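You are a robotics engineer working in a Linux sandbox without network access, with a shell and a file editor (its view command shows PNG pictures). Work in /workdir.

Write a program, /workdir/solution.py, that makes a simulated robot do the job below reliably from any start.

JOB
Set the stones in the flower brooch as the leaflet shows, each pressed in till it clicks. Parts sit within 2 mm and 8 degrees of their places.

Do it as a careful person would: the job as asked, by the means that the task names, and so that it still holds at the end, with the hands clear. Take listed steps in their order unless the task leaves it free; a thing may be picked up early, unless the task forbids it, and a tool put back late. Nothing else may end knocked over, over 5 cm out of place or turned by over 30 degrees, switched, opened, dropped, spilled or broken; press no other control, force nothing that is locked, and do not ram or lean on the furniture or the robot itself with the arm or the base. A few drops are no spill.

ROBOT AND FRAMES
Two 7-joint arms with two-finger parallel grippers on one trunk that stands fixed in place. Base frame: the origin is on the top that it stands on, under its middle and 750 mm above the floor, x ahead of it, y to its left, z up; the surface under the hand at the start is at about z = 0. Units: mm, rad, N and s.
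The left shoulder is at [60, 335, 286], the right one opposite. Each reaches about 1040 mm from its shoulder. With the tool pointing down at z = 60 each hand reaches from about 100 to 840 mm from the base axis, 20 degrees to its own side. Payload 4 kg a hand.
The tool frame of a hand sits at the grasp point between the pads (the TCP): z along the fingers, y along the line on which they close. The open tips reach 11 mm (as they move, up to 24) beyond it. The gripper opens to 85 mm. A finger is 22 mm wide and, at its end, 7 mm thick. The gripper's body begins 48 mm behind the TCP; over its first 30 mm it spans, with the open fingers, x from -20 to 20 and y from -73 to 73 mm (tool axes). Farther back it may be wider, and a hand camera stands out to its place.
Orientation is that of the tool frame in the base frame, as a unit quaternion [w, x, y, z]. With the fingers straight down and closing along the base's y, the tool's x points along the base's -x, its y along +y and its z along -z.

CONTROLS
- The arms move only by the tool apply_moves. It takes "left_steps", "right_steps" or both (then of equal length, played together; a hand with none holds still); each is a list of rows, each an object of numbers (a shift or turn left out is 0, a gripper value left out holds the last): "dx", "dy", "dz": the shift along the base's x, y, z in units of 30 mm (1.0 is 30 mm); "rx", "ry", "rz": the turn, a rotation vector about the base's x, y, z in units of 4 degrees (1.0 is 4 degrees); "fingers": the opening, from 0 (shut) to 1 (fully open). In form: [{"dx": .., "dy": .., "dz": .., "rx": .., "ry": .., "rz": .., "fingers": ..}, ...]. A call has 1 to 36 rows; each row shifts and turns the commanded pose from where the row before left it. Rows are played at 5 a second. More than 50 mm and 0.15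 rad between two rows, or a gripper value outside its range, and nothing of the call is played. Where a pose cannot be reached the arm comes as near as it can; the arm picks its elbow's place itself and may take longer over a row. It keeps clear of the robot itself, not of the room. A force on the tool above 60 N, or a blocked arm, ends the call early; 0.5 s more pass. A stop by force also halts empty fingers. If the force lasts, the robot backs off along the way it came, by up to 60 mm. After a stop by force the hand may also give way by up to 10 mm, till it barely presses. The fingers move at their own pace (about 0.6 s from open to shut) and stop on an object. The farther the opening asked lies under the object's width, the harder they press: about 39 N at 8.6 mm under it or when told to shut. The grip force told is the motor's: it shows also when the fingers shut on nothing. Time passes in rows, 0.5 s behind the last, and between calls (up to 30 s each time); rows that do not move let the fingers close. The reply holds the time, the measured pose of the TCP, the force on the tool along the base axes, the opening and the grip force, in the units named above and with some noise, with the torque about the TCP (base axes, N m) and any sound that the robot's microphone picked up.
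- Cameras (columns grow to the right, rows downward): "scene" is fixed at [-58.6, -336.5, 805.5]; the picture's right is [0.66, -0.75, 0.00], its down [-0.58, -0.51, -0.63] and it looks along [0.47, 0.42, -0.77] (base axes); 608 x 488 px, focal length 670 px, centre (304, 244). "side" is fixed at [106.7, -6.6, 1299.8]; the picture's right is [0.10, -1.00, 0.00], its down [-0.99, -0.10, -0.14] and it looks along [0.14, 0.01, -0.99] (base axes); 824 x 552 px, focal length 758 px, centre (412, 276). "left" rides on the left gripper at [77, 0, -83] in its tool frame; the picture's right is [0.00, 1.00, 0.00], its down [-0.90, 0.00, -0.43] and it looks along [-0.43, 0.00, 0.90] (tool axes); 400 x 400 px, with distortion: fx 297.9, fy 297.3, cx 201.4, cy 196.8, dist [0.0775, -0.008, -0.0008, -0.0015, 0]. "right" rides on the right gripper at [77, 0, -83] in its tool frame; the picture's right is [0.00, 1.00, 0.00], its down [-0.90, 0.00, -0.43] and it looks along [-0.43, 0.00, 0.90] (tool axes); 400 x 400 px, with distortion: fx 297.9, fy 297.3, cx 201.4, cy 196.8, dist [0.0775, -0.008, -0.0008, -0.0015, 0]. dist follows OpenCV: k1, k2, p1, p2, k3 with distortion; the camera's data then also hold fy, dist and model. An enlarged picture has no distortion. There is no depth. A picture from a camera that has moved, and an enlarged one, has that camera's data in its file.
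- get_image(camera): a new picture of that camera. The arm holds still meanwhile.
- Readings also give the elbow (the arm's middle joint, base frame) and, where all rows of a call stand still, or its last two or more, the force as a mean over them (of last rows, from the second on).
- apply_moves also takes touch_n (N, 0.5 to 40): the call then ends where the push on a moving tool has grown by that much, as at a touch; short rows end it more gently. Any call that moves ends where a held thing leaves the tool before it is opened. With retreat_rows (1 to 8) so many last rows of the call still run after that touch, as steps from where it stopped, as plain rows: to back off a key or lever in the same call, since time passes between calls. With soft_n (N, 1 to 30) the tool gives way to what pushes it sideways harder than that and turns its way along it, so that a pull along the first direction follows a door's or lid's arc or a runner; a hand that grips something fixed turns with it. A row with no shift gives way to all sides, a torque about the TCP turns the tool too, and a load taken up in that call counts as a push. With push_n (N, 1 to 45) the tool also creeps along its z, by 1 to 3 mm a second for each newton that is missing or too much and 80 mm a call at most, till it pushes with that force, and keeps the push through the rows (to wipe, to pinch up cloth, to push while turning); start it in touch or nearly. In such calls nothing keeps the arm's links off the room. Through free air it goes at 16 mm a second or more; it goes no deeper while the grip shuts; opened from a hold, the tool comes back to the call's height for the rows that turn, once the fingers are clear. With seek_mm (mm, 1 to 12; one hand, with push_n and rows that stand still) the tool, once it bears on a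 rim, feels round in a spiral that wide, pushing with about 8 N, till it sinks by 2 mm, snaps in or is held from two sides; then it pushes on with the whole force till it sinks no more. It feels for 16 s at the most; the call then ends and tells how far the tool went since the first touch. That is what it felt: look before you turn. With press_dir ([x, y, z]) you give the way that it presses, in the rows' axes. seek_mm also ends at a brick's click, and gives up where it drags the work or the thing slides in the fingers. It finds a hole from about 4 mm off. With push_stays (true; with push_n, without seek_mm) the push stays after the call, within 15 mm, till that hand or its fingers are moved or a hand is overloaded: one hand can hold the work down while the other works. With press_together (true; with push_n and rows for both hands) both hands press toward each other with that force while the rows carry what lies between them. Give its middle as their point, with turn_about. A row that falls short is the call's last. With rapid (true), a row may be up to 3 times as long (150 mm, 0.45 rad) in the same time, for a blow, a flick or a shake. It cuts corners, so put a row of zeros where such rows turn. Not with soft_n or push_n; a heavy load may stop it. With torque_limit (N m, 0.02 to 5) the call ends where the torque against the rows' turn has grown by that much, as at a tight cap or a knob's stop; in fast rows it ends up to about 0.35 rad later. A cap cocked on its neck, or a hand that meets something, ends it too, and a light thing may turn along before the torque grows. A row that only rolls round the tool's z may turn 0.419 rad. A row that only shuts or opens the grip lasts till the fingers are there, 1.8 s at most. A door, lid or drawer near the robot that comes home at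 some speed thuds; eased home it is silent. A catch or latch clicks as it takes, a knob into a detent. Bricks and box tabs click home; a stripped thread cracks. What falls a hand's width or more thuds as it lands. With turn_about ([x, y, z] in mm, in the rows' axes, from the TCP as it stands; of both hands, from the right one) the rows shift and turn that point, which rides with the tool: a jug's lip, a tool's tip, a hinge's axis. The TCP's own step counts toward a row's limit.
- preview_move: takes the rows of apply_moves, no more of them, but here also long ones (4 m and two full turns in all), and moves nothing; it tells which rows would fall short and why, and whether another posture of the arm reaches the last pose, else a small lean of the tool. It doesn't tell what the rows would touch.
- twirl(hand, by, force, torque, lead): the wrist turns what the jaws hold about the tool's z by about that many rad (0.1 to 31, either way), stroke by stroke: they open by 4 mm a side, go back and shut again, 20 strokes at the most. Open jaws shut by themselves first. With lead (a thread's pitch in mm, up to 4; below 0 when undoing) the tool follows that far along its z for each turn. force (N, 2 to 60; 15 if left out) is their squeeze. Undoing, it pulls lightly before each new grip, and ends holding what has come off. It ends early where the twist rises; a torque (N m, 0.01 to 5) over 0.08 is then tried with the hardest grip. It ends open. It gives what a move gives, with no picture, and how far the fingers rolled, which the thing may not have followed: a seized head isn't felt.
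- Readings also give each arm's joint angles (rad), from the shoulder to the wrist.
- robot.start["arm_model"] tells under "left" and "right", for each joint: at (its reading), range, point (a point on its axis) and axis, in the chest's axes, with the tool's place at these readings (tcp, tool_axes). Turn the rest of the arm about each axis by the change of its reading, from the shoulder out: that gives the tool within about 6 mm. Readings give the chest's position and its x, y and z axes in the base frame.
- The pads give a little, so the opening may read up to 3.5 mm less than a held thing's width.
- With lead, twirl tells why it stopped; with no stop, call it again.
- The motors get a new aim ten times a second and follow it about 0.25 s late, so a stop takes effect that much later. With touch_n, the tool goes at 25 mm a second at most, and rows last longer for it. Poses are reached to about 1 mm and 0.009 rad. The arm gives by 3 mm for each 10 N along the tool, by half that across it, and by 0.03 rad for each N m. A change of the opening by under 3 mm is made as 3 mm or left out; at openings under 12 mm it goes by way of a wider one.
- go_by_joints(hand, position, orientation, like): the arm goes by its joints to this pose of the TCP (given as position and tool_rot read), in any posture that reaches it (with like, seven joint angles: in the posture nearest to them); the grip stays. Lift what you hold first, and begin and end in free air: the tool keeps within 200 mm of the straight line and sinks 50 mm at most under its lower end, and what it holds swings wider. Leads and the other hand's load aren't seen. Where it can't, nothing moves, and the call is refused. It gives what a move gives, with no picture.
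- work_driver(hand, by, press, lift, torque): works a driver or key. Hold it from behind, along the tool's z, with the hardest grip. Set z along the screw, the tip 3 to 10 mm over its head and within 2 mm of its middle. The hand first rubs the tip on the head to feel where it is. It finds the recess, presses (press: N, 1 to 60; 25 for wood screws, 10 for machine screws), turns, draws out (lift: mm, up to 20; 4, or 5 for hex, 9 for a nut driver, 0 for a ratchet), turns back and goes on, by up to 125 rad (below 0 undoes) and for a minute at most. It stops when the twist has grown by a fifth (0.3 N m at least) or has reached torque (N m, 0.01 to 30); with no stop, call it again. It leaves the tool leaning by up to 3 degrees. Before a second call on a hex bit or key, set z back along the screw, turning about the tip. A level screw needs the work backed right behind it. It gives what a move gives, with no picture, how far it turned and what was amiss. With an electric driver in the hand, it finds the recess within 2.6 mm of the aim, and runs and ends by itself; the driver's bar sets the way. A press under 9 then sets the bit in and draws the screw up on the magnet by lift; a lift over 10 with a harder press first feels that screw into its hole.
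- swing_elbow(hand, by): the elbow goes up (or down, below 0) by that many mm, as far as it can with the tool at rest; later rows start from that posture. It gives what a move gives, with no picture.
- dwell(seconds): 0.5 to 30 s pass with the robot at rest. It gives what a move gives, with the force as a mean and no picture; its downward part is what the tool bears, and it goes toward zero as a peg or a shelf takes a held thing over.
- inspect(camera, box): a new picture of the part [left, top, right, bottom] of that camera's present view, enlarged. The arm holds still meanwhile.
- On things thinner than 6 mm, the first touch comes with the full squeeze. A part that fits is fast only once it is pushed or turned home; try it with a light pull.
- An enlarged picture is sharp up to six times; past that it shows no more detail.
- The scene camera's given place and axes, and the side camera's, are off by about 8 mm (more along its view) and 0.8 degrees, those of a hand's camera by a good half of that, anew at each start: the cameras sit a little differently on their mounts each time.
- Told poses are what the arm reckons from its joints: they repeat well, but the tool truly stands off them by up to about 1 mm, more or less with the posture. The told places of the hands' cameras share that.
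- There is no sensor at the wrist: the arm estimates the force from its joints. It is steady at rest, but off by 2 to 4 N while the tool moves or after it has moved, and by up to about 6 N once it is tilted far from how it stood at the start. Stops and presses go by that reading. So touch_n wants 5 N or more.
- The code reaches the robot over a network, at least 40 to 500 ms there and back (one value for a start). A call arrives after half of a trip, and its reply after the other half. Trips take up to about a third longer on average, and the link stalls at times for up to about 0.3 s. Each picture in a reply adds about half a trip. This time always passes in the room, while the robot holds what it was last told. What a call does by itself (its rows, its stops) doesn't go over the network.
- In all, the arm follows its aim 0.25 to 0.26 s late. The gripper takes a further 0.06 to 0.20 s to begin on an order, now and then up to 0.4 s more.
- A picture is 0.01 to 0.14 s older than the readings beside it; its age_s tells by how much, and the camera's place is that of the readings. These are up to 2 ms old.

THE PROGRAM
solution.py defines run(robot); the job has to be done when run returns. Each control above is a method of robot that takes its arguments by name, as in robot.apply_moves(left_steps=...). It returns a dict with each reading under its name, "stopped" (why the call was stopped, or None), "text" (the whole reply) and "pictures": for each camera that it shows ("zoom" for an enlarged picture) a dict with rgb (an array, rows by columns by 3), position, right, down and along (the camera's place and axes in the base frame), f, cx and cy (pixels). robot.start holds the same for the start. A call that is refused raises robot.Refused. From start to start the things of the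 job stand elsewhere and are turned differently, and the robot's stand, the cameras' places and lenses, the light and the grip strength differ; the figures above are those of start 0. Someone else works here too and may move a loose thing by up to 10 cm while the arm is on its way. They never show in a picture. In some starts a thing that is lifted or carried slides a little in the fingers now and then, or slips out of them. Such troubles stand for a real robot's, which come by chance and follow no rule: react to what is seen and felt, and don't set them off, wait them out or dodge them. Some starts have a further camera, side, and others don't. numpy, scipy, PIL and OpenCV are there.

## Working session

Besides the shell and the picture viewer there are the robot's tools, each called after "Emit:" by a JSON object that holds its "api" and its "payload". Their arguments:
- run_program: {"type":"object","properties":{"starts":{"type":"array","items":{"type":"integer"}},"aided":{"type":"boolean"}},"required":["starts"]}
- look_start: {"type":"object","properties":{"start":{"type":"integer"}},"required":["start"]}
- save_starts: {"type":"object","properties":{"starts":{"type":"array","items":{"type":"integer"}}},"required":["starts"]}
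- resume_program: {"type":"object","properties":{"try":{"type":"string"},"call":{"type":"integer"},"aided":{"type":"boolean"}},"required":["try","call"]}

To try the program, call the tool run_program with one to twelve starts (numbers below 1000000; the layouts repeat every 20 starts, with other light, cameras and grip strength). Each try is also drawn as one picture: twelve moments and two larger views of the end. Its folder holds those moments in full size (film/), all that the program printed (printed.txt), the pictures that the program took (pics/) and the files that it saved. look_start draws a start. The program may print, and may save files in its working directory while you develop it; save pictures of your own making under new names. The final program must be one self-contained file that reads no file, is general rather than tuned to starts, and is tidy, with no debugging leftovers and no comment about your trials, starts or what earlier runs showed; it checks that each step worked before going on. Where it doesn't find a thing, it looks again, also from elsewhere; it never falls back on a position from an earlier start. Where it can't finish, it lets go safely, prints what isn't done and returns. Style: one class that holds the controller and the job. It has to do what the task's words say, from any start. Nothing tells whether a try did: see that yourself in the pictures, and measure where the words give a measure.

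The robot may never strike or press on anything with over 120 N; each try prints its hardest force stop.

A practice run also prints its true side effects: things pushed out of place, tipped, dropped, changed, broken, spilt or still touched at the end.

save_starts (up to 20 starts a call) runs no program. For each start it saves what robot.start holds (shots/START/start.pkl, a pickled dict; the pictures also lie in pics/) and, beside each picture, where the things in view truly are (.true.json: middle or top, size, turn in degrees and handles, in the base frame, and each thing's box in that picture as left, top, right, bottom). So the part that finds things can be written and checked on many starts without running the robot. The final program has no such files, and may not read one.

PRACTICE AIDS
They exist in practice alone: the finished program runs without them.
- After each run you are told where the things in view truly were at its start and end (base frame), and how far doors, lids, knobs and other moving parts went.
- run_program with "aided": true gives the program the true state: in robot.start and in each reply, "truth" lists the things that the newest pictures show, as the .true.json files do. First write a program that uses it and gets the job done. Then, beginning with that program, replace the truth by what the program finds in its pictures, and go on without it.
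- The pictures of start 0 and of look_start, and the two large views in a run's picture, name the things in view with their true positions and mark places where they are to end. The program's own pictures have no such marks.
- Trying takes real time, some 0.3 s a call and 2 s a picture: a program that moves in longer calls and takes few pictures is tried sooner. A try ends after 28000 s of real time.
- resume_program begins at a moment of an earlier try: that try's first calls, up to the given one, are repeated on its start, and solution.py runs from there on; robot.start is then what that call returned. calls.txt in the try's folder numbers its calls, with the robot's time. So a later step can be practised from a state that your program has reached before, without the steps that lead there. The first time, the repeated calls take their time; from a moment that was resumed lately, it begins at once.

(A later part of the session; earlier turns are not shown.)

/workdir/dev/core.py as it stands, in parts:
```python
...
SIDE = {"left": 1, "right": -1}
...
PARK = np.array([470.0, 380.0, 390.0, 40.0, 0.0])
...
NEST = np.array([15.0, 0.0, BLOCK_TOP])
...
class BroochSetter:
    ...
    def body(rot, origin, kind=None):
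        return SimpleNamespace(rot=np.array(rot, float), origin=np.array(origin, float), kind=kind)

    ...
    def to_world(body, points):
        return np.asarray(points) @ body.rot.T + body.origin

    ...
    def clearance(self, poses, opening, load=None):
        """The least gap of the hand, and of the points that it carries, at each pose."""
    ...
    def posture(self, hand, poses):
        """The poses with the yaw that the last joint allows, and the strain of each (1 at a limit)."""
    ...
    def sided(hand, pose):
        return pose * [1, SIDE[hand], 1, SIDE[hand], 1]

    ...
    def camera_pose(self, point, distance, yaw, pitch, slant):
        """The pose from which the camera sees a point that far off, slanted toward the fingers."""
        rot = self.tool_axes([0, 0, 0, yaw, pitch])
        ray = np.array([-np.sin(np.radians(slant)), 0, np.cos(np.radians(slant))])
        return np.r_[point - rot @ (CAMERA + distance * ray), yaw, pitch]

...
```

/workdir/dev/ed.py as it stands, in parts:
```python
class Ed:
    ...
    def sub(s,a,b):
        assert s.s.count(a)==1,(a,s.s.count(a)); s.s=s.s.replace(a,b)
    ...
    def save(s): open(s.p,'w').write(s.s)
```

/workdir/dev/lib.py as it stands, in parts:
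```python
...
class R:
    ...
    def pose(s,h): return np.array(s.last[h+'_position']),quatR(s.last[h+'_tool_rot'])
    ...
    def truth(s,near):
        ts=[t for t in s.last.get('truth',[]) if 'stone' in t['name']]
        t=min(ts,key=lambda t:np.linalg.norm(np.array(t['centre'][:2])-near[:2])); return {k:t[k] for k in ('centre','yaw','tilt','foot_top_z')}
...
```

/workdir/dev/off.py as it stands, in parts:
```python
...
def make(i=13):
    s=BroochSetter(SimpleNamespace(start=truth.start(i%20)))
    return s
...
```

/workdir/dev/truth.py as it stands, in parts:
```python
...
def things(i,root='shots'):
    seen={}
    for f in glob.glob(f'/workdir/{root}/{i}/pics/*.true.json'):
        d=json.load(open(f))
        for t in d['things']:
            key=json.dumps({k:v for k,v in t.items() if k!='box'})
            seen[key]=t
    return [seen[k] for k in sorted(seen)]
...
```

```bash
cd /workdir && sed -n 860,1160p dev/core.py
```

```text
    def held_points(self, stone, pose):
        """A stone's corners in the axes of the hand that takes it at a pose."""
        return (self.to_world(stone, self.stone_rings(stone.kind).reshape(-1, 3)) - pose[:3]) @ self.tool_axes(pose)

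    def grasp(self, hand, stone, pose, cup):
        """A grasp at a pose with the widest opening that fits there, or None. Setbacks make it less choosy."""
        points = self.held_points(stone, pose)
        width = np.ptp(points[:, 1])
        for opening, gap in ((width + 10, 0.6), (width + 7.5, 0.6), (width + 5.5, np.clip(1.2 - 0.3 * cup.tries, -1.2, 0.6))):
            if self.clearance([pose, self.backed_off(pose, pose[2] + 8)], opening).min() > gap:
                return SimpleNamespace(hand=hand, pose=pose, opening=opening, width=width, points=points, put=None)
        return None

    def is_upright(self, stone, within):
        return stone.merit > LEAST_MERIT and stone.crown > LEAST_CROWN and self.tilt(stone.rot) < within

    def setting_grasps(self, hand, stone, cup):
        """Upright grasps with which a stone goes straight into its setting, the best first."""
        turns, width = np.arange(0, 360, 180 if cup.kind == "green" else 30), 2 * STONE_HALF[cup.kind][1]
        places = []
        for turn, offset, height in itertools.product(turns, (0, 4, -4), (4.3, 5.3)):
            yaw = self.heading(self.frame.rot[:, 1]) + turn
            tips = self.cup_point(cup, height - CATCH_DEPTH) + self.turn(yaw)[:, 0] * offset
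            (pose,), (strain,) = self.posture(hand, np.r_[tips, yaw, 0])
            room = min(self.clearance(pose, width + 3.5)[0], 1.5)
            if strain < 1 and room > 0:
                places.append((2 * strain - 2 * room + abs(offset) / 10 + height / 3, pose, offset, height))
        options = []
        for (cost, place, offset, height), turn in itertools.product(sorted(places, key=lambda entry: entry[0])[:6], turns):
            yaw = self.heading(stone.rot[:, 0]) + turn
            tips = stone.origin + UP * height + self.turn(yaw)[:, 0] * offset
            (pose,), (strain,) = self.posture(hand, np.r_[tips, yaw, 0])
            if strain < 1:
                swing = abs(pose[3] - place[3]) + abs(pose[3] - self.pose[hand][3]) / 2
                room = min(self.clearance(pose, width + 10)[0], 4)
                options.append((cost + 2 * strain + swing / 200 - room / 2 + self.dice.random() * cup.tries / 4, pose, place))
        for _, pose, place in sorted(options, key=lambda option: option[0]):
            grasp = self.grasp(hand, stone, pose, cup)
            if grasp:
                grasp.place = place
                yield grasp

    def grips(self, hand, stone, yaw):
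        """The poses at one yaw that get the pads onto a stone, and what speaks against each."""
        pitch, offset, depth = np.array(list(itertools.product(PITCHES, (0, 3, -3, 6, -6, 9, -9), (5, 3, 1, -1)))).T
        rots = self.tool_axes(np.c_[np.zeros((len(pitch), 3)), np.full(len(pitch), yaw), pitch])
        girdle = self.to_world(stone, np.outer(np.linspace(1.2, 8.45, 8), UP))
        tips = girdle.mean(axis=0) + rots[:, :, 0] * offset[:, None] + rots[:, :, 2] * depth[:, None]
        poses, strain = self.posture(hand, np.c_[tips, np.full(len(pitch), yaw), pitch])
        on_pad = (girdle - tips[:, None]) @ rots
        cover = (np.clip((11 - np.abs(on_pad[..., 0])) / 2.5, 0, 1) * np.clip(-on_pad[..., 2] / 2.5, 0, 1)).mean(axis=1)
        corners = self.to_world(stone, self.stone_rings(stone.kind).reshape(-1, 3))
        usable = (strain < 1) & (cover > 0.2) & (tips[:, 2] - 11 * np.abs(np.sin(np.radians(pitch))) > corners[:, 2].min() + 0.6)
        closing = np.abs(rots[0, :, 1] @ stone.rot)
        square = closing.max() if stone.kind == "green" else max(closing[2], np.hypot(*closing[:2]))
        cost = np.degrees(np.arccos(min(square, 1))) / 4 + 6 * (1 - cover) + np.abs(offset) / 8 + np.abs(pitch) / 90 + 2 * strain
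        room = self.clearance(poses[usable] + [0, 0, 1.5, 0, 0], np.ptp(corners @ rots[0, :, 1]) + 6)
        return poses[usable][room > -1], (cost[usable] + np.interp(room, [-1, 0.5, 3], [8, 2, 0]))[room > -1]

    def turning_grasps(self, hand, stone, cup):
        """Grasps with which a stone is brought to a free spot and turned toward upright, the best first."""
        base = [self.heading(stone.rot[:, 0])] + [self.heading(stone.rot[:, 2])] * (5 < self.tilt(stone.rot) < 175)
        found = [self.grips(hand, stone, yaw) for yaw in np.add.outer(base, np.arange(0, 360, 15)).ravel()]
        poses, cost = (np.concatenate(part) for part in zip(*found))
        if not len(poses):
            return
        rots, ups = self.tool_axes(poses), self.tool_axes(np.c_[np.zeros((len(PITCHES), 4)), PITCHES])[:, 2]
        heights = (self.to_world(stone, self.stone_rings(stone.kind).reshape(-1, 3)) - poses[:, None, :3]) @ rots @ ups.T
        tilts = np.degrees(np.arccos(np.clip(stone.rot[:, 2] @ rots @ ups.T, -1, 1)))
        drop = np.maximum(heights.min(axis=1) + 11 * np.abs(np.sin(np.radians(PITCHES))), 0)
        on_end = np.maximum(np.ptp(heights, axis=1) - 2 * STONE_HALF[stone.kind][1] - 4, 0)
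        landing = np.interp(tilts, *LANDING_COST) * (stone.merit > LEAST_MERIT) + drop / 3 + on_end / 2 + np.abs(PITCHES) / 90
        cost = cost + landing.min(axis=1) + self.dice.random(len(cost)) * cup.tries / 4
        tried = []
        for row in np.argsort(cost):
            if any(np.abs(poses[row, 3:] - other).max() < 12 for other in tried):
                continue
            grasp, column = self.grasp(hand, stone, poses[row], cup), landing[row].argmin()
            if grasp:
                tried.append(poses[row, 3:])
                grasp.cost, grasp.put = cost[row], self.put_down_pose(grasp, cup, PITCHES[column], tilts[row, column])
                if grasp.put is not None:
                    yield grasp

    def put_down_pose(self, grasp, cup, pitch, tilt):
        """A pose that lays a held stone on a free spot of the board where it can be taken again, or None."""
        setter = self.hands_for(self.cup_point(cup))[0]
        spots = self.to_world(self.block, [[x, side * y, BOARD_TOP] for x in (-70, -30, 10, 50)
                                           for y in (105, 140, 175, 205) for side in (1, -1)])
        room = np.array([min([np.linalg.norm(spot - other.middle) for other in self.loose] + [70]) for spot in spots])
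        grid = np.array(list(itertools.product(range(len(spots)), range(0, 360, 15))))
        poses = np.c_[spots[grid[:, 0]], grid[:, 1], np.full(len(grid), pitch)]
        points = grasp.points @ self.tool_axes([0, 0, 0, 0, pitch]).T
        poses[:, 2] += max(-points[:, 2].min(), 11 * abs(np.sin(np.radians(pitch))))
        poses, strain = self.posture(grasp.hand, poses)
        again = np.c_[poses[:, :4], np.full(len(grid), -0.8 * pitch if tilt > 60 else 0.0)]
        strain_again = self.posture(grasp.hand if tilt > 60 else setter, again)[1]
        cost = 2 * strain + strain_again + (70 - room[grid[:, 0]]) / 10 + np.abs(poses[:, 3] - grasp.pose[3]) / 200
        cost += np.linalg.norm(poses[:, :2] - grasp.pose[:2], axis=1) / 400 + self.dice.random(len(grid)) * cup.tries / 6
        for index in np.argsort(np.where(strain < 1, cost, np.inf))[:min(40, (strain < 1).sum())]:
            if self.clearance(np.array([poses[index], again[index]]) + [0, 0, 9, 0, 0], grasp.width + 12).min() > 4:
                return poses[index]
        return None

    def workable(self, grasp):
        """Whether the arm gets to a grasp, and on with the stone to where it is to go."""
        self.use(grasp.hand)
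        hand, goal = grasp.hand, grasp.place if grasp.put is None else grasp.put
        there = self.route(hand, self.pose[hand], grasp.pose, grasp.opening)
        onward = self.route(hand, grasp.pose, goal, grasp.width, grasp.points)
        return bool(there and onward) and self.can_follow(hand, there + onward)

    def plan_grasp(self, stone, cup):
        """The best grasp: one for setting the stone if there is any, or else one for turning it. Or None."""
        hands = self.hands_for(stone.origin)
        for hand in hands if self.is_upright(stone, 8) else []:
            for grasp in itertools.islice(self.setting_grasps(hand, stone, cup), 6):
                if self.workable(grasp):
                    return grasp
        grasps = [grasp for hand in hands for grasp in itertools.islice(self.turning_grasps(hand, stone, cup), 12)]
        grasps.sort(key=lambda grasp: grasp.cost + (grasp.hand != self.hand))
        return next((grasp for grasp in grasps if self.workable(grasp)), None)

    # ---------------------------------------------------------------- handling a stone

    def holds(self, grasp):
        width, force = self.reply[grasp.hand + "_grip_width"], self.reply[grasp.hand + "_gripper_force"]
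        return force > 6 and width > self.opening[grasp.hand] + 1

    def release(self, hand, by):
        """Opens the fingers a little and draws them back."""
        self.set_fingers(hand, self.reply[hand + "_grip_width"] + by)
        self.move(hand, [self.backed_off(self.pose[hand], self.pose[hand][2] + 40)], 10.0)

    def pick(self, grasp, stone):
        """Takes and lifts a stone after a last look at it. True if it is in the hand."""
        hand = grasp.hand
        self.set_fingers(hand, grasp.opening)
        if not self.travel(hand, grasp.pose - 38 * np.r_[self.tool_axes(grasp.pose)[:, 2], 0, 0]):
            return False
        view = self.look(hand, self.stone_middle(stone), 21)
        seen = self.track_stone([view], self.shifted_onto_edges(view, stone, 4.0), stiffness=(1, 1, 1, 300, 300, 300))
        if stone.merit <= LEAST_MERIT:
            seen = stone
        elif seen.merit < LEAST_MERIT / 2 or (grasp.put is None and not self.is_upright(seen, 8)):
            return False
        if grasp.put is None:
            sight = self.stone_middle(seen) - view.eye
            seen.origin = seen.origin - sight * (seen.origin[2] - stone.origin[2]) / sight[2]
        if self.feel(hand, grasp.pose + np.r_[self.stone_middle(seen) - self.stone_middle(stone), 0, 0], 8.0, 4.0) < 2.5:
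            tips, rot = self.measured(hand)
            grasp.held = self.body(rot.T @ seen.rot, (seen.origin - tips) @ rot, stone.kind)
            grasp.held.origin[1] -= self.stone_middle(grasp.held)[1]
            self.set_fingers(hand, grasp.width - 5)
            raised = self.pose[hand] + [0, 0, 3, 0, 0]
            if self.holds(grasp) and self.move(hand, [raised, self.backed_off(raised, 58)], 12.0) and self.holds(grasp):
                return True
        self.release(hand, 0.0 if self.opening[hand] > grasp.width else 9.0)
        return False

    def below_hand(self, grasp):
        """Where the held stone comes to lie if it leaves the fingers here."""
        tips, rot = self.measured(grasp.hand)
        middle = tips + rot @ grasp.points.mean(axis=0)
        return np.r_[middle[:2], self.support_height(middle) + 7]

    def put_down(self, grasp, cup, goal):
        """Lays the held stone on the board, at another spot if something is in the way. Gives where it is."""
        hand = grasp.hand
        for _ in range(3):
            if goal is None or not self.travel(hand, goal + [0, 0, 18, 0, 0], grasp.points) or not self.holds(grasp):
                break
            if self.feel(hand, goal - [0, 0, 4, 0, 0], 6.0, 1.5) < 9:
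                break
            self.loose.append(self.spot(cup.kind, self.below_hand(grasp), 2.0))
            goal = self.put_down_pose(grasp, cup, goal[4], 0.0)
        if self.holds(grasp) and self.pose[hand][2] > self.below_hand(grasp)[2] + 18:
            self.feel(hand, np.r_[self.pose[hand][:2], 0.0, self.pose[hand][3:]], 6.0, 3.0)
        place = self.below_hand(grasp)
        self.release(hand, 8.0)
        return place

    def check_grip(self, grasp):
        """Measures the stone's pose in the hand anew. False if it has slid or tipped."""
        tips, rot = self.measured(grasp.hand)
        expected = self.body(rot @ grasp.held.rot, tips + rot @ grasp.held.origin, grasp.held.kind)
        view = self.look(grasp.hand, self.stone_middle(expected), 19)
        seen = self.track_stone([view], self.shifted_onto_edges(view, expected, 3.0), stiffness=(1, 1, 1, 30, 30, 30))
        sight = self.stone_middle(seen) - view.eye
        seen.origin = seen.origin - sight * (seen.origin[2] - expected.origin[2]) / sight[2]
        grasp.held = self.body(rot.T @ seen.rot, (seen.origin - tips) @ rot, seen.kind)
        return self.is_upright(seen, 6) and np.linalg.norm(seen.origin - expected.origin) < 2.4

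    def insert(self, grasp, cup):
        """Lowers the held stone into its setting until it rests on the catch. True if it does."""
        hand, yaw = grasp.hand, grasp.place[3]
        middle = (self.cup_point(cup) + 2 * self.cup_point(self.cups[6])) / 3
        hovers = np.array([np.r_[middle[:2] + self.turn(yaw)[:2, 0] * ahead, 72, yaw, 0] for ahead in (52, 35, 15)])
        hover = hovers[np.argmin(np.maximum(self.posture(hand, hovers)[1], 0.8))]
        if not (self.travel(hand, hover, grasp.points) and self.holds(grasp) and self.measure_frame(self.look(hand, middle, 64))
                and self.check_grip(grasp)):
            return False
        if cup.kind == "green":
            yaw -= self.wrap(self.heading(self.tool_axes(hover) @ grasp.held.rot[:, 0]) - self.heading(self.frame.rot[:, 1]), 180)
        rim = np.r_[self.cup_point(cup) - self.tool_axes([0, 0, 0, yaw, 0]) @ grasp.held.origin, yaw, 0]
        if not self.move(hand, [np.r_[rim[:2], 58, rim[3:]]], 25.0):
            return False
        for nudge in ((0, 0), (1.0, 0), (-1.0, 0), (0, 1.0), (0, -1.0)):
            target = rim + np.r_[self.turn(yaw)[:2, :2] @ nudge, 0, 0, 0]
            self.feel(hand, target + [0, 0, 2.5, 0, 0], 8.0, 3.0)
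            if self.holds(grasp):
                self.take_up_pose(hand)
                self.feel(hand, target - [0, 0, 8, 0, 0], 6.0, 1.0)
            if self.holds(grasp) and rim[2] - self.pose[hand][2] > CATCH_DEPTH - 1.2:
                return True
            if not self.holds(grasp) or not self.move(hand, [target + [0, 0, 8, 0, 0]], 8.0):
                break
        return False

    def rests_in(self, stone, cup):
        """Whether a stone lies upright in its setting."""
        offset = stone.origin - self.cup_point(cup, -CATCH_DEPTH)
        return self.is_upright(stone, 9) and np.linalg.norm(offset[:2]) < 2.2 and offset[2] < 2

    def seen_in(self, view, cup):
        """The pose of the stone that a view shows in a setting."""
        starts = [self.body(self.frame.rot @ self.turn(90 + spin), self.cup_point(cup, -CATCH_DEPTH - 0.5), cup.kind)
                  for spin in ((0,) if cup.kind == "green" else (0, 7.5, 15, 22.5))]
        fits = [self.track_stone([view], self.shifted_onto_edges(view, start, 2.5), stiffness=(1, 1, 1, 30, 30, 2)) for start in starts]
        return max(fits, key=lambda stone: stone.merit)

    def press(self, hand, cup):
        """Presses on a stone with the shut fingers, harder each time, until it clicks. True if it does."""
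        top = self.cup_point(cup, STONE_HEIGHT - CATCH_DEPTH)
        yaws = self.pose[hand][3] + np.array([0, 30, -30, 60, -60, 90, -90])
        poses, strain = self.posture(hand, [np.r_[top, yaw, 0] for yaw in yaws])
        pose, snaps = poses[np.argmin(np.maximum(strain, 0.8))], self.snaps
        if not self.travel(hand, pose + [0, 0, 25, 0, 0]):
            return False
        self.set_fingers(hand, 0.0)
        if self.feel(hand, pose + [0, 0, 2.5, 0, 0], 8.0, 4.0) < 1.5:
            for force, step in ((24.0, 1.0), (34.0, 1.0), (40.0, 1.2), (40.0, 2.5), (40.0, 3.5)):
                if self.snaps == snaps:
                    self.feel(hand, pose - [0, 0, 22, 0, 0], force, step)
                    self.move(hand, [pose + [0, 0, 3, 0, 0]], 5.0)
        self.move(hand, [pose + [0, 0, 30, 0, 0]], 20.0)
        return self.snaps > snaps

    # ---------------------------------------------------------------- the job

    def try_stone(self, cup):
        """Does the next thing that a setting needs: sets a stone, or lays one ready. False at a setback."""
        stone = self.find_stone(cup)
        if stone is None:
            return False
        cup.filled = self.rests_in(stone, cup) and self.press(self.hand, cup)
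        if cup.filled:
            return True
        grasp = self.plan_grasp(stone, cup)
        if grasp is None or not self.pick(grasp, stone):
            self.loose.append(self.spot(cup.kind, self.stone_middle(stone), stone.doubt + 0.25))
            return False
        hand, snaps = grasp.hand, self.snaps
        if grasp.put is not None or not self.insert(grasp, cup):
            goal = self.put_down_pose(grasp, cup, 0.0, 0.0) if grasp.put is None else grasp.put
            self.loose.append(self.spot(cup.kind, self.put_down(grasp, cup, goal if self.holds(grasp) else None), -1.0))
            return grasp.put is not None
        self.release(hand, 3.8)
        in_place = self.rests_in(self.seen_in(self.look(hand, self.cup_point(cup, 3.0), 21), cup), cup)
        cup.filled = in_place and (self.snaps > snaps or self.press(hand, cup))
        if not cup.filled:
            self.loose.append(self.spot(cup.kind, self.cup_point(cup, 4.0), -1.0))
        return cup.filled

    def run(self):
        try:
            for hand in ("right", "left"):
                self.find_block(hand)
                self.survey(hand)
            for cup in self.cups:
                for _ in range(16):
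                    if not self.try_stone(cup):
                        cup.tries += 1
                    if cup.filled:
                        break
                else:
                    raise RuntimeError(f"a {cup.kind} stone would not go into its setting")
        except (RuntimeError, self.robot.Refused) as trouble:
            print(f"Not done: {trouble}. Still to be set: {', '.join(cup.kind for cup in self.cups if not cup.filled)}.")
        for hand in SIDE:
            self.park(hand)


def run(robot):
    BroochSetter(robot).run()
```

```bash
cd /workdir && cat dev/harness.py dev/t_plan.py dev/off.py dev/ed.py dev/show.py dev/truth.py
```

```text
# ======================= development harness (never part of the final program)
import pickle, time, traceback
class Tap:
    def __init__(s, robot): s._r=robot; s.start=robot.start; s.Refused=robot.Refused; s.truth=robot.start.get('truth',[]); s.n=0; s.fmax=0
    def __getattr__(s, name):
        f=getattr(s._r,name)
        def call(**k):
            o=f(**k); s.n+=1
            if o.get('truth') and name in('inspect','get_image'): s.truth=o['truth']
            if name=='go_by_joints': log(s,'GO BY JOINTS',k['hand'])
            if name=='preview_move':
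                if 'every row' not in o['text']: log(s,'    preview:',o['text'][:150].replace('\n',' '))
            else:
                extra=[l for l in o['text'].split('\n') if l.startswith('heard') or 'reach' in l or not (l.startswith(('left','right','chest','clock','stopped','taken')) or 'times; it has' in l or 'of its own' in l)]
                if o.get('stopped') and 'as was asked' not in o['stopped']: extra.append(o['stopped'])
                if extra: log(s,'    ',name,[e[:200] for e in extra])
            return o
        return call
LOG=open('log.txt','w')
def log(tap,*a):
    print(f'[{tap.n}]',*a,file=LOG,flush=True)
def nearest_truth(tap,p):
    ts=[t for t in tap.truth if 'stone' in t['name']]
    if not ts: return None
    t=min(ts,key=lambda t:np.linalg.norm(np.array(t['centre'])-p)); return [t.get(k) for k in ('centre','yaw','tilt')]
def slim(v):
    return dict(rgb=np.clip(v.rgb*1.0,0,400).astype(np.float16),f=v.f,centre=v.centre,axes=v.axes,eye=v.eye,told_axes=v.told_axes,told_eye=v.told_eye)
def describe(s,st):
    if st is None: return 'None'
    m=s.stone_middle(st); low=s.to_world(st,s.stone_rings(st.kind).reshape(-1,3))[:,2].min()
    return f'{st.kind} mid {m.round(1)} tilt {s.tilt(st.rot):.0f} yaw {s.heading(st.rot[:,0]):.0f} low {low:.1f} merit {st.merit:.0f}/{st.crown:.2f} | truth {nearest_truth(s.robot,m)}'
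def dump(s,tag,**k):
    pickle.dump(dict(k,block=s.block,frame=s.frame,filled=[c.filled for c in s.cups],hand=s.hand,pose=s.pose[s.hand],opening=s.opening[s.hand]),open(f'd{s.robot.n:04d}_{tag}.pkl','wb'))
DEPTH={}
def wrap(name,after):
    if not hasattr(BroochSetter,name): return
    f=getattr(BroochSetter,name)
    def g(s,*a,**k):
        t=time.process_time(); DEPTH[name]=DEPTH.get(name,0)+1
        try: o=f(s,*a,**k)
        finally: DEPTH[name]-=1
        after(s,o,time.process_time()-t,*a,**k); return o
    setattr(BroochSetter,name,g)
L=lambda s,*a: log(s.robot,*a)
def _pose(s,o,t,views,kind,near,*a):
    L(s,'pose',describe(s,o),f'{t:.1f}s'); dump(s,'pose',views=[slim(v) for v in views],kind=kind,near=near,truth=nearest_truth(s.robot,near),out=o)
wrap('stone_pose',_pose)
def _shift(s,o,t,view,st,span): s._st=st
wrap('shifted_onto_edges',_shift)
def _track(s,o,t,views,st,*a,**k):
    if DEPTH.get('stone_pose') or DEPTH.get('seen_in'): return
    st=s._st; kind=st.kind
    tag='pre' if DEPTH.get('pick') else 'grip' if DEPTH.get('check_grip') else 'cup'
    if tag=='cup' and o.merit<12: return
    L(s,'  ',tag,'shift',(s.stone_middle(o)-s.stone_middle(st)).round(2),describe(s,o)); dump(s,tag,views=[slim(v) for v in views],kind=kind,start=st,out=o,truth=nearest_truth(s.robot,o.origin))
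wrap('track_stone',_track)
def _solve(s,o,t,hand,views,*a):
    if len(views)>=6 or o>0.5:
        L(s,'mount',hand,len(views),round(o,2),np.degrees(s.mount[hand][:3]).round(2),s.mount[hand][3:].round(1),s.block.origin.round(2),round(s.heading(s.block.rot[:,0]),2))
        if o>0.5: dump(s,'cal',views=[slim(v) for v in views],mount=s.mount[hand])
wrap('fit_block',_solve)
wrap('measure_leaflet',lambda s,o,t,v: (L(s,'leaflet',round(s.leaflet.foot,1),round(s.heading(s.leaflet.way),1)),dump(s,'leaflet',views=[slim(v)])))
wrap('spot_block',lambda s,o,t,v: o is None and L(s,'SPOT_BLOCK FAILED'))
def _move(s,o,t,hand,w,*a,**k):
    if not o and 'touch_n' not in k: L(s,'MOVE FAILED',hand,np.round(w[-1],1),'at',s.pose[hand].round(1),s.reply[hand+'_joint angles'])
wrap('move',_move)
wrap('feel',lambda s,o,t,hand,g,f,st: L(s,'     feel',f,'left',round(o,1),'off',(s.measured(hand)[0]-g[:3]).round(2),'z',s.measured(hand)[0][2].round(1),s.reply[hand+'_force']))
wrap('travel',lambda s,o,t,hand,g,*a,**k: o or L(s,'TRAVEL FAILED',hand,np.round(g,1),'from',s.pose[hand].round(1)))
wrap('survey',lambda s,o,t,*a,**k: L(s,'survey',a,' '.join(f'{x.kind}{x.middle[:2].round().astype(int)}' for x in s.loose)))
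def _frame(s,o,t,view,*a):
    L(s,'   frame',o,(s.to_body(s.block,s.frame.origin)-NEST).round(2),Rotation.from_matrix(s.block.rot.T@s.frame.rot).as_rotvec(degrees=True).round(2),round(getattr(s.frame,'support',0))); dump(s,'frame',views=[slim(view)],ok=o)
wrap('measure_frame',_frame)
wrap('examine',lambda s,o,t,spot: o or L(s,'EXAMINE FAILED',spot.kind,spot.middle.round(),spot.doubt))
wrap('plan_grasp',lambda s,o,t,st,cup: L(s,'  plan',o and (o.hand,o.pose.round(1).tolist(),round(float(o.opening),1),'SET' if o.put is None else 'PUT',(o.place if o.put is None else o.put).round(1).tolist(),round(float(getattr(o,'cost',0)),1)),f'{t:.1f}s'))
wrap('pick',lambda s,o,t,g,st: L(s,'  pick',g.held.origin.round(2) if o else 'FAILED',s.reply[g.hand+'_grip_width'],s.reply[g.hand+'_gripper_force']))
wrap('check_grip',lambda s,o,t,g: o or L(s,'  GRIP CHECK FAILED'))
wrap('insert',lambda s,o,t,g,c: o or L(s,'  INSERT FAILED',s.reply[g.hand+'_grip_width']))
wrap('seen_in',lambda s,o,t,v,c: (L(s,'   cup',(o.origin-s.cup_point(c,-CATCH_DEPTH)).round(1),describe(s,o),'' if s.rests_in(o,c) else 'NOT SEEN IN SETTING'),dump(s,'cup',views=[slim(v)],kind=c.kind,out=o,start=o,truth=nearest_truth(s.robot,o.origin))))
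wrap('press',lambda s,o,t,*a: o or L(s,'  PRESS FAILED'))
wrap('try_stone',lambda s,o,t,c: L(s,'== try',[x is c for x in s.cups].index(True),c.kind,o,'filled' if c.filled else '',f"t={s.reply['clock']:.0f}"))
def run(robot):
    np.set_printoptions(suppress=True,legacy='1.25')
    s=BroochSetter(Tap(robot)); s.run()
    print('filled',sum(c.filled for c in s.cups),'tries',[c.tries for c in s.cups])
from off import *
import time,itertools
# offline: is there a viewpoint and a grasp for every stone of every layout?
for i in map(int,sys.argv[1:]):
    T=truth.things(i); s=make(i); s.can_follow=lambda *a: True; s.use=lambda h: None; s.hand='right'
    for h in SIDE: s.pose[h]=s.sided(h,PARK)
    b=[t for t in T if 'work board' in t['name']][0]['centre']; l=[t for t in T if 'leaflet' in t['name']][0]
    s.block=s.body(np.eye(3),[b[0]-10.5,b[1],0]); s.frame=s.body(np.eye(3),s.to_world(s.block,NEST))
    way=s.turn(l['yaw']+90)[:,0]; s.leaflet=SimpleNamespace(way=way,foot=(np.array(l['centre'])-s.block.origin)@way-96.5-1)
    S=[t for t in T if 'stone' in t['name']]; out=[]
    for t in S:
        kind={'p':'purple','c':'amber','l':'green'}[t['name'][0]]
        s.loose=[s.spot('pink',np.array(o['centre'],float),0) for o in S if o is not t]
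        cup=s.cups[{'purple':4,'amber':6,'green':7}[kind]]
        for c in s.cups: c.filled=False
        for c in s.cups[:{'purple':4,'amber':6,'green':7}[kind]]: c.filled=True
        rot=Rotation.from_euler('ZX',[t['yaw'],t['tilt']],degrees=True).as_matrix()
        st=s.body(rot,np.array(t['centre'])-rot[:,2]*6.25,kind); st.merit,st.crown=60,.7; st=s.settled(st)
        vp=''.join(h[0] if any(s.plan_path(h,p,60.) for p in itertools.islice(s.viewpoints(h,np.array(t['centre'],float)),10)) else '-' for h in s.hands_for(st.origin))
        t0=time.time(); g=s.plan_grasp(st,cup)
        if g is None or g.put is not None or '-' in vp[:1]:
            out.append(f"{kind}{t['centre']} T{t['tilt']} vp {vp} "+('NONE' if g is None else f"{g.hand} {(g.pose-np.r_[t['centre'],0,0]).round().astype(int)} open+{g.opening-g.width:.1f} "+('set' if g.put is None else f"put {g.put.round().astype(int)} cost {g.cost:.1f}"))+f' {time.time()-t0:.0f}s')
    print(i,len(S),*out,sep='\n    ')
import sys,pickle,numpy as np,cv2
sys.path.insert(0,'/workdir/dev')
from types import SimpleNamespace
import truth
from core import *
np.set_printoptions(suppress=True,linewidth=200)
def make(i=13):
    s=BroochSetter(SimpleNamespace(start=truth.start(i%20)))
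    return s
def view(v):
    v=SimpleNamespace(**v); v.rgb=v.rgb.astype(np.float32)
    v.shades = cv2.GaussianBlur(np.sqrt(v.rgb + 4), (0, 0), 0.8)
    v.grain = max(np.median(np.linalg.norm(v.shades[:, 3:] - v.shades[:, :-3], axis=2)), 0.03)
    return v
def bgr(v,k=1):
    im=np.clip(v.rgb,0,255).astype(np.uint8)[:,:,::-1].copy()
    return cv2.resize(im,None,fx=k,fy=k,interpolation=cv2.INTER_CUBIC) if k!=1 else im
def grid(ims,n,path='/workdir/dev/v.png'):
    ims=list(ims); ims+=[ims[0]*0]*(-len(ims)%n)
    cv2.imwrite(path,np.vstack([np.hstack(ims[i:i+n]) for i in range(0,len(ims),n)]))
class Ed:
    def __init__(s,path='/workdir/dev/core.py'): s.p=path; s.s=open(path).read()
    def sub(s,a,b):
        assert s.s.count(a)==1,(a,s.s.count(a)); s.s=s.s.replace(a,b)
    def rep(s,a,b,new):
        assert s.s.count(a)==1,(a,s.s.count(a))
        i=s.s.index(a); j=s.s.index(b,i+1) if b else len(s.s); s.s=s.s[:i]+new+s.s[j:]
    def save(s): open(s.p,'w').write(s.s)
from off import *
# python3 show.py N dumpfile... : draws the fitted wireframes on the dumped views
def wire(s,im,v,st,kind,col):
    R=s.stone_rings(kind); P=s.project(v,s.to_world(st,R))
    for ring in P:
        for p in ring: cv2.circle(im,tuple(int(round(x)) for x in p),1,col,-1)
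ims=[]
s=make(0)
for f in sys.argv[2:]:
    d=pickle.load(open(f,'rb'))
    for v in d['views']:
        v=view(v); im=bgr(v)
        if d.get('out') is not None: wire(s,im,v,d['out'],d['kind'],(0,255,0))
        if 'ok' in d:
            s.frame=d['frame']; s.block=d['block']
            for c,fl in zip(s.cups,d['filled']): c.filled=fl
            v.gold=s.goldness(v); p,n,o,w=s.frame_edges(v,s.frame,0.8)
            for q,ww in zip(s.project(v,p),w): cv2.circle(im,tuple(int(round(x)) for x in q),1,(0,255,0) if ww>.3 else (0,0,255),-1)
        im=cv2.resize(im,(400,400)); cv2.putText(im,f.split('_start')[-1][:-4],(5,18),0,.55,(0,255,255),2); ims.append(im)
grid(ims,int(sys.argv[1]))
import pickle,json,glob
def things(i,root='shots'):
    seen={}
    for f in glob.glob(f'/workdir/{root}/{i}/pics/*.true.json'):
        d=json.load(open(f))
        for t in d['things']:
            key=json.dumps({k:v for k,v in t.items() if k!='box'})
            seen[key]=t
    return [seen[k] for k in sorted(seen)]
def start(i): return pickle.load(open(f'/workdir/shots/{i}/start.pkl','rb'))
```

```bash
cd /workdir/dev && cat > t_vp.py <<'EOF'
from off import *
import itertools
for i,pt in ((17,(93,2,7)),(18,(91,-2,7))):
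    T=truth.things(i); s=make(i); s.can_follow=lambda *a: True; s.use=lambda h: None; s.hand='right'
    for h in SIDE: s.pose[h]=s.sided(h,PARK)
    b=[t for t in T if 'work board' in t['name']][0]['centre']; l=[t for t in T if 'leaflet' in t['name']][0]
    s.block=s.body(np.eye(3),[b[0]-10.5,b[1],0]); s.frame=s.body(np.eye(3),s.to_world(s.block,NEST))
    print(i,b,[ (t['name'],t['centre'],t['tilt']) for t in T if 'stone' in t['name'] and t['centre'][0]<150])
    m=np.array(pt,float)
    for hand in SIDE:
      for d0,s0,d1,s1 in ((180,0,195,35),(180,10,195,42),(190,-8,195,25),(210,5,220,35)):
        ok=[]
        for yaw,pitch in itertools.product(range(0,360,15),(0,15,-12,28,40,-25)):
            pair,strain=s.posture(hand,[s.camera_pose(m,d0,yaw,pitch,s0),s.camera_pose(m,d1,yaw,pitch,s1)])
            c=s.clearance(pair,60.).min()
            if strain.max()<1 and c>4: ok.append((yaw,pitch,round(float(strain.max()),2),round(float(c))))
        print(hand,d0,s0,d1,s1,ok)
EOF
python3 t_vp.py; python3 - <<'EOF'
import cv2,numpy as np
a=[cv2.imread(f'/workdir/shots/{i}/pics/000_scene.png') for i in (17,18)]
cv2.imwrite('/workdir/dev/v.png',np.hstack(a))
EOF
```

```text
17 [250.0, -50.0, 17.0] [('petal stone', [142.0, 80.0, 18.0], 0), ('petal stone', [93.0, 2.0, 8.0], 136)]
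left 180 0 195 35 [(105, -12, 0.0, 7)]
left 180 10 195 42 []
left 190 -8 195 25 [(0, 15, 0.0, 15), (15, 15, 0.0, 8), (30, 28, 0.51, 13), (45, 28, 0.92, 8), (120, -25, 0.0, 6), (135, -25, 0.0, 5), (165, -25, 0.0, 5), (180, -25, 0.0, 15), (195, -25, 0.0, 7), (225, -25, 0.67, 5), (345, 15, 0.18, 7)]
left 210 5 220 35 [(0, 40, 0.53, 8), (15, 40, 0.58, 6), (75, -12, 0.0, 4), (75, -25, 0.0, 11), (90, 0, 0.0, 6), (90, -12, 0.0, 12), (90, -25, 0.0, 15), (105, 0, 0.0, 10), (105, -12, 0.0, 12), (105, -25, 0.0, 15), (120, 0, 0.0, 4), (120, -12, 0.0, 8), (120, -25, 0.0, 15), (135, -12, 0.0, 12), (135, -25, 0.0, 15), (150, -12, 0.0, 12), (150, -25, 0.0, 15), (165, -12, 0.0, 12), (165, -25, 0.0, 15), (180, -12, 0.0, 12), (180, -25, 0.0, 19), (195, -12, 0.0, 12), (195, -25, 0.0, 16), (210, -12, 0.0, 12), (210, -25, 0.0, 15), (225, -12, 0.39, 12), (225, -25, 0.79, 15), (240, 0, 0.32, 4), (240, -12, 0.86, 7), (255, 0, 0.75, 6), (345, 40, 0.57, 5)]
right 180 0 195 35 [(255, -12, 0.0, 4), (270, -12, 0.0, 6)]
right 180 10 195 42 []
right 190 -8 195 25 [(0, 15, 0.0, 15), (15, 15, 0.17, 8), (30, 28, 0.6, 13), (45, 28, 0.77, 8), (135, -25, 0.62, 5), (165, -25, 0.0, 5), (180, -25, 0.0, 15), (195, -25, 0.0, 7), (225, -25, 0.0, 5), (240, -25, 0.0, 6), (255, -25, 0.0, 6), (345, 15, 0.0, 7)]
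right 210 5 220 35 [(0, 40, 0.52, 8), (15, 40, 0.56, 6), (105, 0, 0.75, 10), (120, 0, 0.32, 4), (120, -12, 0.81, 8), (135, -12, 0.33, 12), (135, -25, 0.74, 15), (150, -12, 0.0, 12), (150, -25, 0.0, 15), (165, -12, 0.0, 12), (165, -25, 0.0, 15), (180, -12, 0.0, 12), (180, -25, 0.0, 19), (195, -12, 0.0, 12), (195, -25, 0.0, 16), (210, -12, 0.0, 12), (210, -25, 0.0, 15), (225, -12, 0.0, 12), (225, -25, 0.0, 15), (240, 0, 0.0, 4), (240, -12, 0.0, 7), (240, -25, 0.0, 15), (255, 0, 0.0, 6), (255, -12, 0.0, 12), (255, -25, 0.0, 15), (270, 0, 0.0, 10), (270, -12, 0.0, 12), (270, -25, 0.0, 15), (285, -12, 0.0, 7), (285, -25, 0.0, 13), (345, 40, 0.57, 5)]
18 [200.0, 0.0, 17.0] [('leaf stone', [91.0, -2.0, 18.0], 0), ('petal stone', [87.0, 46.0, 18.0], 0)]
left 180 0 195 35 [(90, -12, 0.0, 5), (105, -12, 0.0, 4)]
left 180 10 195 42 []
left 190 -8 195 25 [(0, 15, 0.0, 13), (15, 15, 0.0, 5), (45, 28, 0.91, 4), (105, -25, 0.0, 6), (165, -25, 0.0, 5), (180, -25, 0.0, 15), (315, 28, 0.77, 7), (345, 15, 0.17, 6)]
left 210 5 220 35 [(0, 40, 0.52, 5), (75, -12, 0.0, 6), (75, -25, 0.0, 12), (90, 0, 0.0, 10), (90, -12, 0.0, 12), (90, -25, 0.0, 15), (105, 0, 0.0, 6), (105, -12, 0.0, 12), (105, -25, 0.0, 15), (120, -12, 0.0, 5), (120, -25, 0.0, 15), (135, -12, 0.0, 12), (135, -25, 0.0, 15), (150, -12, 0.0, 12), (150, -25, 0.0, 13), (165, -12, 0.0, 12), (165, -25, 0.0, 13), (180, -12, 0.0, 12), (180, -25, 0.0, 13), (195, -12, 0.0, 12), (195, -25, 0.0, 13), (210, -12, 0.0, 12), (210, -25, 0.0, 13), (225, -12, 0.35, 12), (225, -25, 0.76, 14), (240, -12, 0.82, 6), (255, 0, 0.76, 10)]
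right 180 0 195 35 [(255, -12, 0.0, 5)]
right 180 10 195 42 []
right 190 -8 195 25 [(0, 15, 0.0, 13), (15, 15, 0.18, 5), (45, 28, 0.78, 4), (165, -25, 0.0, 5), (180, -25, 0.0, 15), (240, -25, 0.0, 4), (315, 28, 0.93, 7), (345, 15, 0.0, 6)]
right 210 5 220 35 [(0, 40, 0.53, 5), (105, 0, 0.76, 6), (120, -12, 0.88, 5), (135, -12, 0.4, 12), (135, -25, 0.81, 15), (150, -12, 0.0, 12), (150, -25, 0.0, 13), (165, -12, 0.0, 12), (165, -25, 0.0, 13), (180, -12, 0.0, 12), (180, -25, 0.0, 13), (195, -12, 0.0, 12), (195, -25, 0.0, 13), (210, -12, 0.0, 12), (210, -25, 0.0, 13), (225, -12, 0.0, 12), (225, -25, 0.0, 14), (240, -12, 0.0, 6), (240, -25, 0.0, 15), (255, 0, 0.0, 10), (255, -12, 0.0, 12), (255, -25, 0.0, 15), (270, 0, 0.0, 6), (270, -12, 0.0, 12), (270, -25, 0.0, 15), (285, -25, 0.0, 10)]
```

View /workdir/dev/v.png

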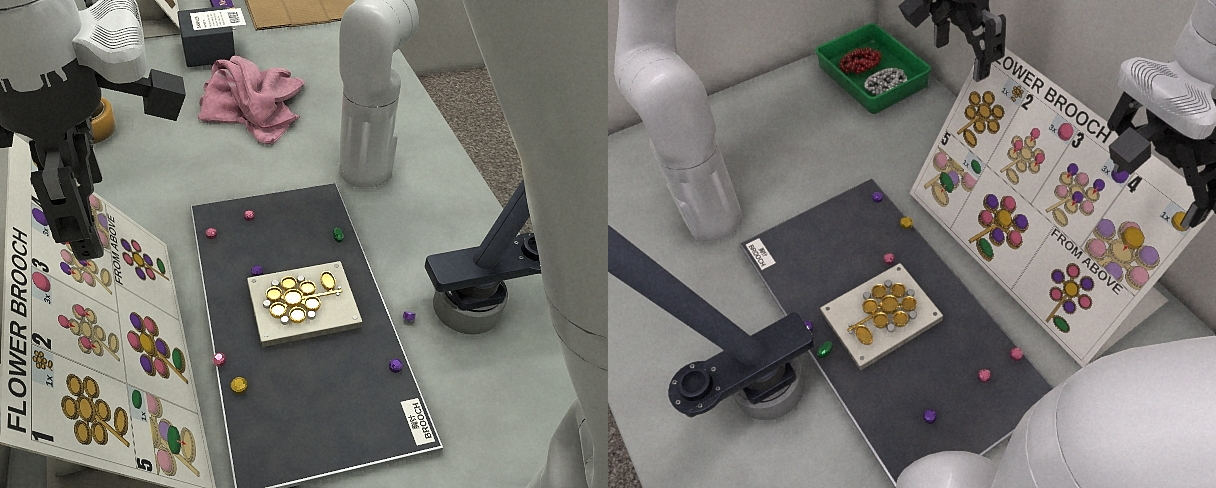

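```bash
cd /workdir/dev && python3 - <<'EOF'
from ed import Ed
e=Ed()
e.sub('''        for yaw, pitch in itertools.product(range(0, 360, 15), (0, 15, -12, 28)):
            pair, strain = self.posture(hand, [self.camera_pose(middle, 180, yaw, pitch, 0),
                                               self.camera_pose(middle, 195, yaw, pitch, 35)])''','''        for yaw, pitch, farther in itertools.product(range(0, 360, 15), (0, 15, -12, 28, -25, 40), (0, 28)):
            pair, strain = self.posture(hand, [self.camera_pose(middle, 180 + farther, yaw, pitch, farther / 7),
                                               self.camera_pose(middle, 195 + farther, yaw, pitch, 35)])''')
e.sub('''                options.append((2 * strain.max() + abs(pitch) / 20 + hidden / 3 + swing / 200 + self.dice.random() / 3, pair))''','''                cost = 2 * strain.max() + abs(pitch) / 20 + farther / 30 + hidden / 3 + swing / 200
                options.append((cost + self.dice.random() / 3, pair))''')
e.save()
EOF
python3 t_plan.py 17 18; cd .. && cat dev/core.py dev/harness.py > solution.py
```

```text
17
    8
    purple[93.0, 2.0, 8.0] T136 vp rl right [  -2   -5    1 -107  -45] open+10.0 put [ 290  125   21 -195   52] cost 6.3 2s
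18
    8
    green[91.0, -2.0, 18.0] T0 vp rl right [  -9   -3    1 -160  -30] open+10.0 put [ 120 -105   19 -165  -30] cost 4.3 1s
    purple[87.0, 46.0, 18.0] T0 vp rl right [   0    0   -2 -106  -10] open+10.0 put [ 120  105   16 -105  -10] cost 3.4 1s
```

Emit:
{"api": "run_program", "payload": {"starts": [13,17,18,4], "aided": true}}

```text
start 13: the program ran to its end; ended at 479 s after 332 calls; force stops 0; side effects: none; picture: runs/011_start13/film.png
truly, at the start (base frame, mm): petal stone middle [364.0, -19.0, 18.0], turned 164.0 degrees; petal stone middle [178.0, -220.0, 6.0], turned 118.0 degrees; petal stone middle [436.0, -86.0, 9.0], turned -90.0 degrees; petal stone middle [293.0, 201.0, 18.0], turned 91.0 degrees; petal stone middle [360.0, -148.0, 18.0], turned 33.0 degrees; petal stone middle [223.0, -156.0, 18.0], turned 50.0 degrees; centre stone middle [399.0, 181.0, 18.0], turned 164.0 degrees; leaf stone middle [157.0, -148.0, 8.0], turned 111.0 degrees; brooch leaflet middle [567.0, 84.0, 133.0], turned -91.0 degrees; brooch frame middle [286.0, 50.0, 33.0], turned -90.0 degrees; brooch work board middle [300.0, 50.0, 17.0], turned -90.0 degrees; bead hank middle [593.0, 505.0, 17.0], turned 4.0 degrees
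truly, at the end (base frame, mm): petal stone middle [331.0, 63.0, 37.0], turned -121.0 degrees; petal stone middle [331.0, 34.0, 37.0], turned 148.0 degrees; petal stone middle [281.0, 64.0, 37.0], turned -91.0 degrees; petal stone middle [306.0, 78.0, 37.0], turned 89.0 degrees; petal stone middle [305.0, 20.0, 37.0], turned 29.0 degrees; petal stone middle [280.0, 35.0, 37.0], turned 59.0 degrees; centre stone middle [306.0, 49.0, 40.0], turned 173.0 degrees; leaf stone middle [248.0, 29.0, 37.0], turned 89.0 degrees; spare tape roll middle [600.0, -470.0, 24.0], turned 90.0 degrees; bead hank middle [593.0, 505.0, 17.0], turned 4.0 degrees; pink t-shirt middle [275.0, -488.0, 26.0], its own corners (two of the hem, then the upper outer ends) [[220.0, -511.0, 6.0], [246.0, -464.0, 2.0], [284.0, -521.0, 1.0], [274.0, -342.0, 7.0]], the middle of its top edge [315.0, -450.0, 2.0], 20% lying open
filled 8 tries [0, 0, 0, 0, 0, 0, 0, 0]

start 17: the program ran to its end; ended at 599 s after 374 calls; force stops 0; side effects: none; picture: runs/011_start17/film.png
truly, at the start (base frame, mm): petal stone middle [353.0, -220.0, 18.0], turned 131.0 degrees; petal stone middle [142.0, 80.0, 18.0], turned -47.0 degrees; petal stone middle [286.0, -246.0, 18.0], turned -70.0 degrees; petal stone middle [295.0, -125.0, 18.0], turned -174.0 degrees; petal stone middle [373.0, 16.0, 18.0], turned -151.0 degrees; petal stone middle [93.0, 2.0, 8.0], turned 163.0 degrees; centre stone middle [353.0, 61.0, 18.0], turned 126.0 degrees; leaf stone middle [153.0, -170.0, 18.0], turned -92.0 degrees; brooch leaflet middle [510.0, -8.0, 133.0], turned -86.0 degrees; spare tape roll middle [550.0, -570.0, 24.0], turned 90.0 degrees; brooch frame middle [236.0, -50.0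, 33.0], turned -90.0 degrees; brooch work board middle [250.0, -50.0, 17.0], turned -90.0 degrees; pink t-shirt middle [225.0, -588.0, 26.0], its own corners (two of the hem, then the upper outer ends) [[170.0, -611.0, 6.0], [196.0, -564.0, 2.0], [234.0, -621.0, 1.0], [224.0, -442.0, 7.0]], the middle of its top edge [265.0, -550.0, 2.0], 20% lying open
truly, at the end (base frame, mm): petal stone middle [231.0, -35.0, 37.0], turned 120.0 degrees; petal stone middle [232.0, -64.0, 37.0], turned -59.0 degrees; petal stone middle [257.0, -78.0, 37.0], turned -59.0 degrees; petal stone middle [256.0, -20.0, 37.0], turned 1.0 degrees; petal stone middle [281.0, -34.0, 37.0], turned -149.0 degrees; petal stone middle [282.0, -63.0, 37.0], turned 61.0 degrees; centre stone middle [256.0, -49.0, 42.0], turned 120.0 degrees; leaf stone middle [153.0, -170.0, 18.0], turned -92.0 degrees; bead hank middle [543.0, 405.0, 17.0], turned 4.0 degrees; sample bead tub middle [540.0, 450.0, 23.0], turned -86.0 degrees; bead hank middle [537.0, 495.0, 17.0], turned 4.0 degrees; spare tape roll middle [550.0, -570.0, 24.0], turned 90.0 degrees
Not done: no loose amber stone is to be seen. Still to be set: amber, green.
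filled 6 tries [0, 1, 1, 0, 1, 0, 3, 0]

start 18: the program ran to its end; ended at 524 s after 326 calls; force stops 0; side effects: none; picture: runs/011_start18/film.png
truly, at the start (base frame, mm): petal stone middle [257.0, -165.0, 18.0], turned 136.0 degrees; petal stone middle [159.0, -170.0, 18.0], turned 46.0 degrees; petal stone middle [256.0, 80.0, 18.0], turned -13.0 degrees; petal stone middle [311.0, 201.0, 18.0], turned 33.0 degrees; petal stone middle [316.0, -165.0, 18.0], turned -169.0 degrees; petal stone middle [87.0, 46.0, 18.0], turned -31.0 degrees; centre stone middle [321.0, 126.0, 18.0], turned -50.0 degrees; leaf stone middle [91.0, -2.0, 18.0], turned 20.0 degrees; brooch leaflet middle [474.0, -19.0, 133.0], turned -87.0 degrees; brooch frame middle [186.0, 0.0, 33.0], turned -90.0 degrees; brooch work board middle [200.0, 0.0, 17.0], turned -90.0 degrees; bead hank middle [493.0, 455.0, 17.0], turned 4.0 degrees; sample bead tub middle [490.0, 500.0, 23.0], turned -86.0 degrees
truly, at the end (base frame, mm): petal stone middle [182.0, 14.0, 37.0], turned 119.0 degrees; petal stone middle [182.0, -15.0, 37.0], turned 61.0 degrees; petal stone middle [232.0, 15.0, 37.0], turned -60.0 degrees; petal stone middle [232.0, -14.0, 37.0], turned 30.0 degrees; petal stone middle [207.0, -29.0, 37.0], turned -150.0 degrees; petal stone middle [207.0, 29.0, 37.0], turned -33.0 degrees; centre stone middle [207.0, 0.0, 40.0], turned -60.0 degrees; leaf stone middle [149.0, -21.0, 37.0], turned -90.0 degrees; bead hank middle [493.0, 455.0, 17.0], turned 4.0 degrees; spare tape roll middle [500.0, -520.0, 24.0], turned 90.0 degrees; sample bead tub middle [490.0, 500.0, 23.0], turned -86.0 degrees; bead hank middle [487.0, 545.0, 17.0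], turned 4.0 degrees
filled 8 tries [0, 0, 0, 0, 0, 0, 0, 0]

start 4: the program ran to its end; ended at 68 s after 48 calls; force stops 0; side effects: none; picture: runs/011_start4/film.png
truly, at the start (base frame, mm): petal stone middle [272.0, -121.0, 18.0], turned 97.0 degrees; petal stone middle [144.0, 201.0, 18.0], turned 155.0 degrees; petal stone middle [236.0, 134.0, 18.0], turned -17.0 degrees; petal stone middle [289.0, -26.0, 18.0], turned -91.0 degrees; petal stone middle [324.0, 249.0, 18.0], turned 92.0 degrees; petal stone middle [286.0, 349.0, 6.0], turned 51.0 degrees; centre stone middle [299.0, 127.0, 18.0], turned 75.0 degrees; leaf stone middle [15.0, -104.0, 6.0], turned 164.0 degrees; brooch leaflet middle [515.0, 148.0, 133.0], turned -86.0 degrees; brooch frame middle [236.0, 50.0, 33.0], turned -90.0 degrees; brooch work board middle [250.0, 50.0, 17.0], turned -90.0 degrees; bead hank middle [543.0, 505.0, 17.0], turned 4.0 degrees
truly, at the end (base frame, mm): petal stone middle [272.0, -121.0, 18.0], turned 97.0 degrees; petal stone middle [144.0, 201.0, 18.0], turned 155.0 degrees; petal stone middle [236.0, 134.0, 18.0], turned -17.0 degrees; petal stone middle [289.0, -26.0, 18.0], turned -91.0 degrees; petal stone middle [324.0, 249.0, 18.0], turned 92.0 degrees; petal stone middle [286.0, 349.0, 6.0], turned 51.0 degrees; centre stone middle [299.0, 127.0, 18.0], turned 75.0 degrees; leaf stone middle [15.0, -104.0, 6.0], turned 164.0 degrees; brooch leaflet middle [515.0, 148.0, 133.0], turned -86.0 degrees; spare tape roll middle [550.0, -470.0, 24.0], turned 90.0 degrees; bead hank middle [543.0, 505.0, 17.0], turned 4.0 degrees; sample bead tub middle [540.0, 550.0, 23.0], turned -86.0 degrees
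Not done: the left hand's camera does not find the brooch's block. Still to be set: pink, pink, pink, purple, purple, purple, amber, green.
filled 0 tries [0, 0, 0, 0, 0, 0, 0, 0]
```

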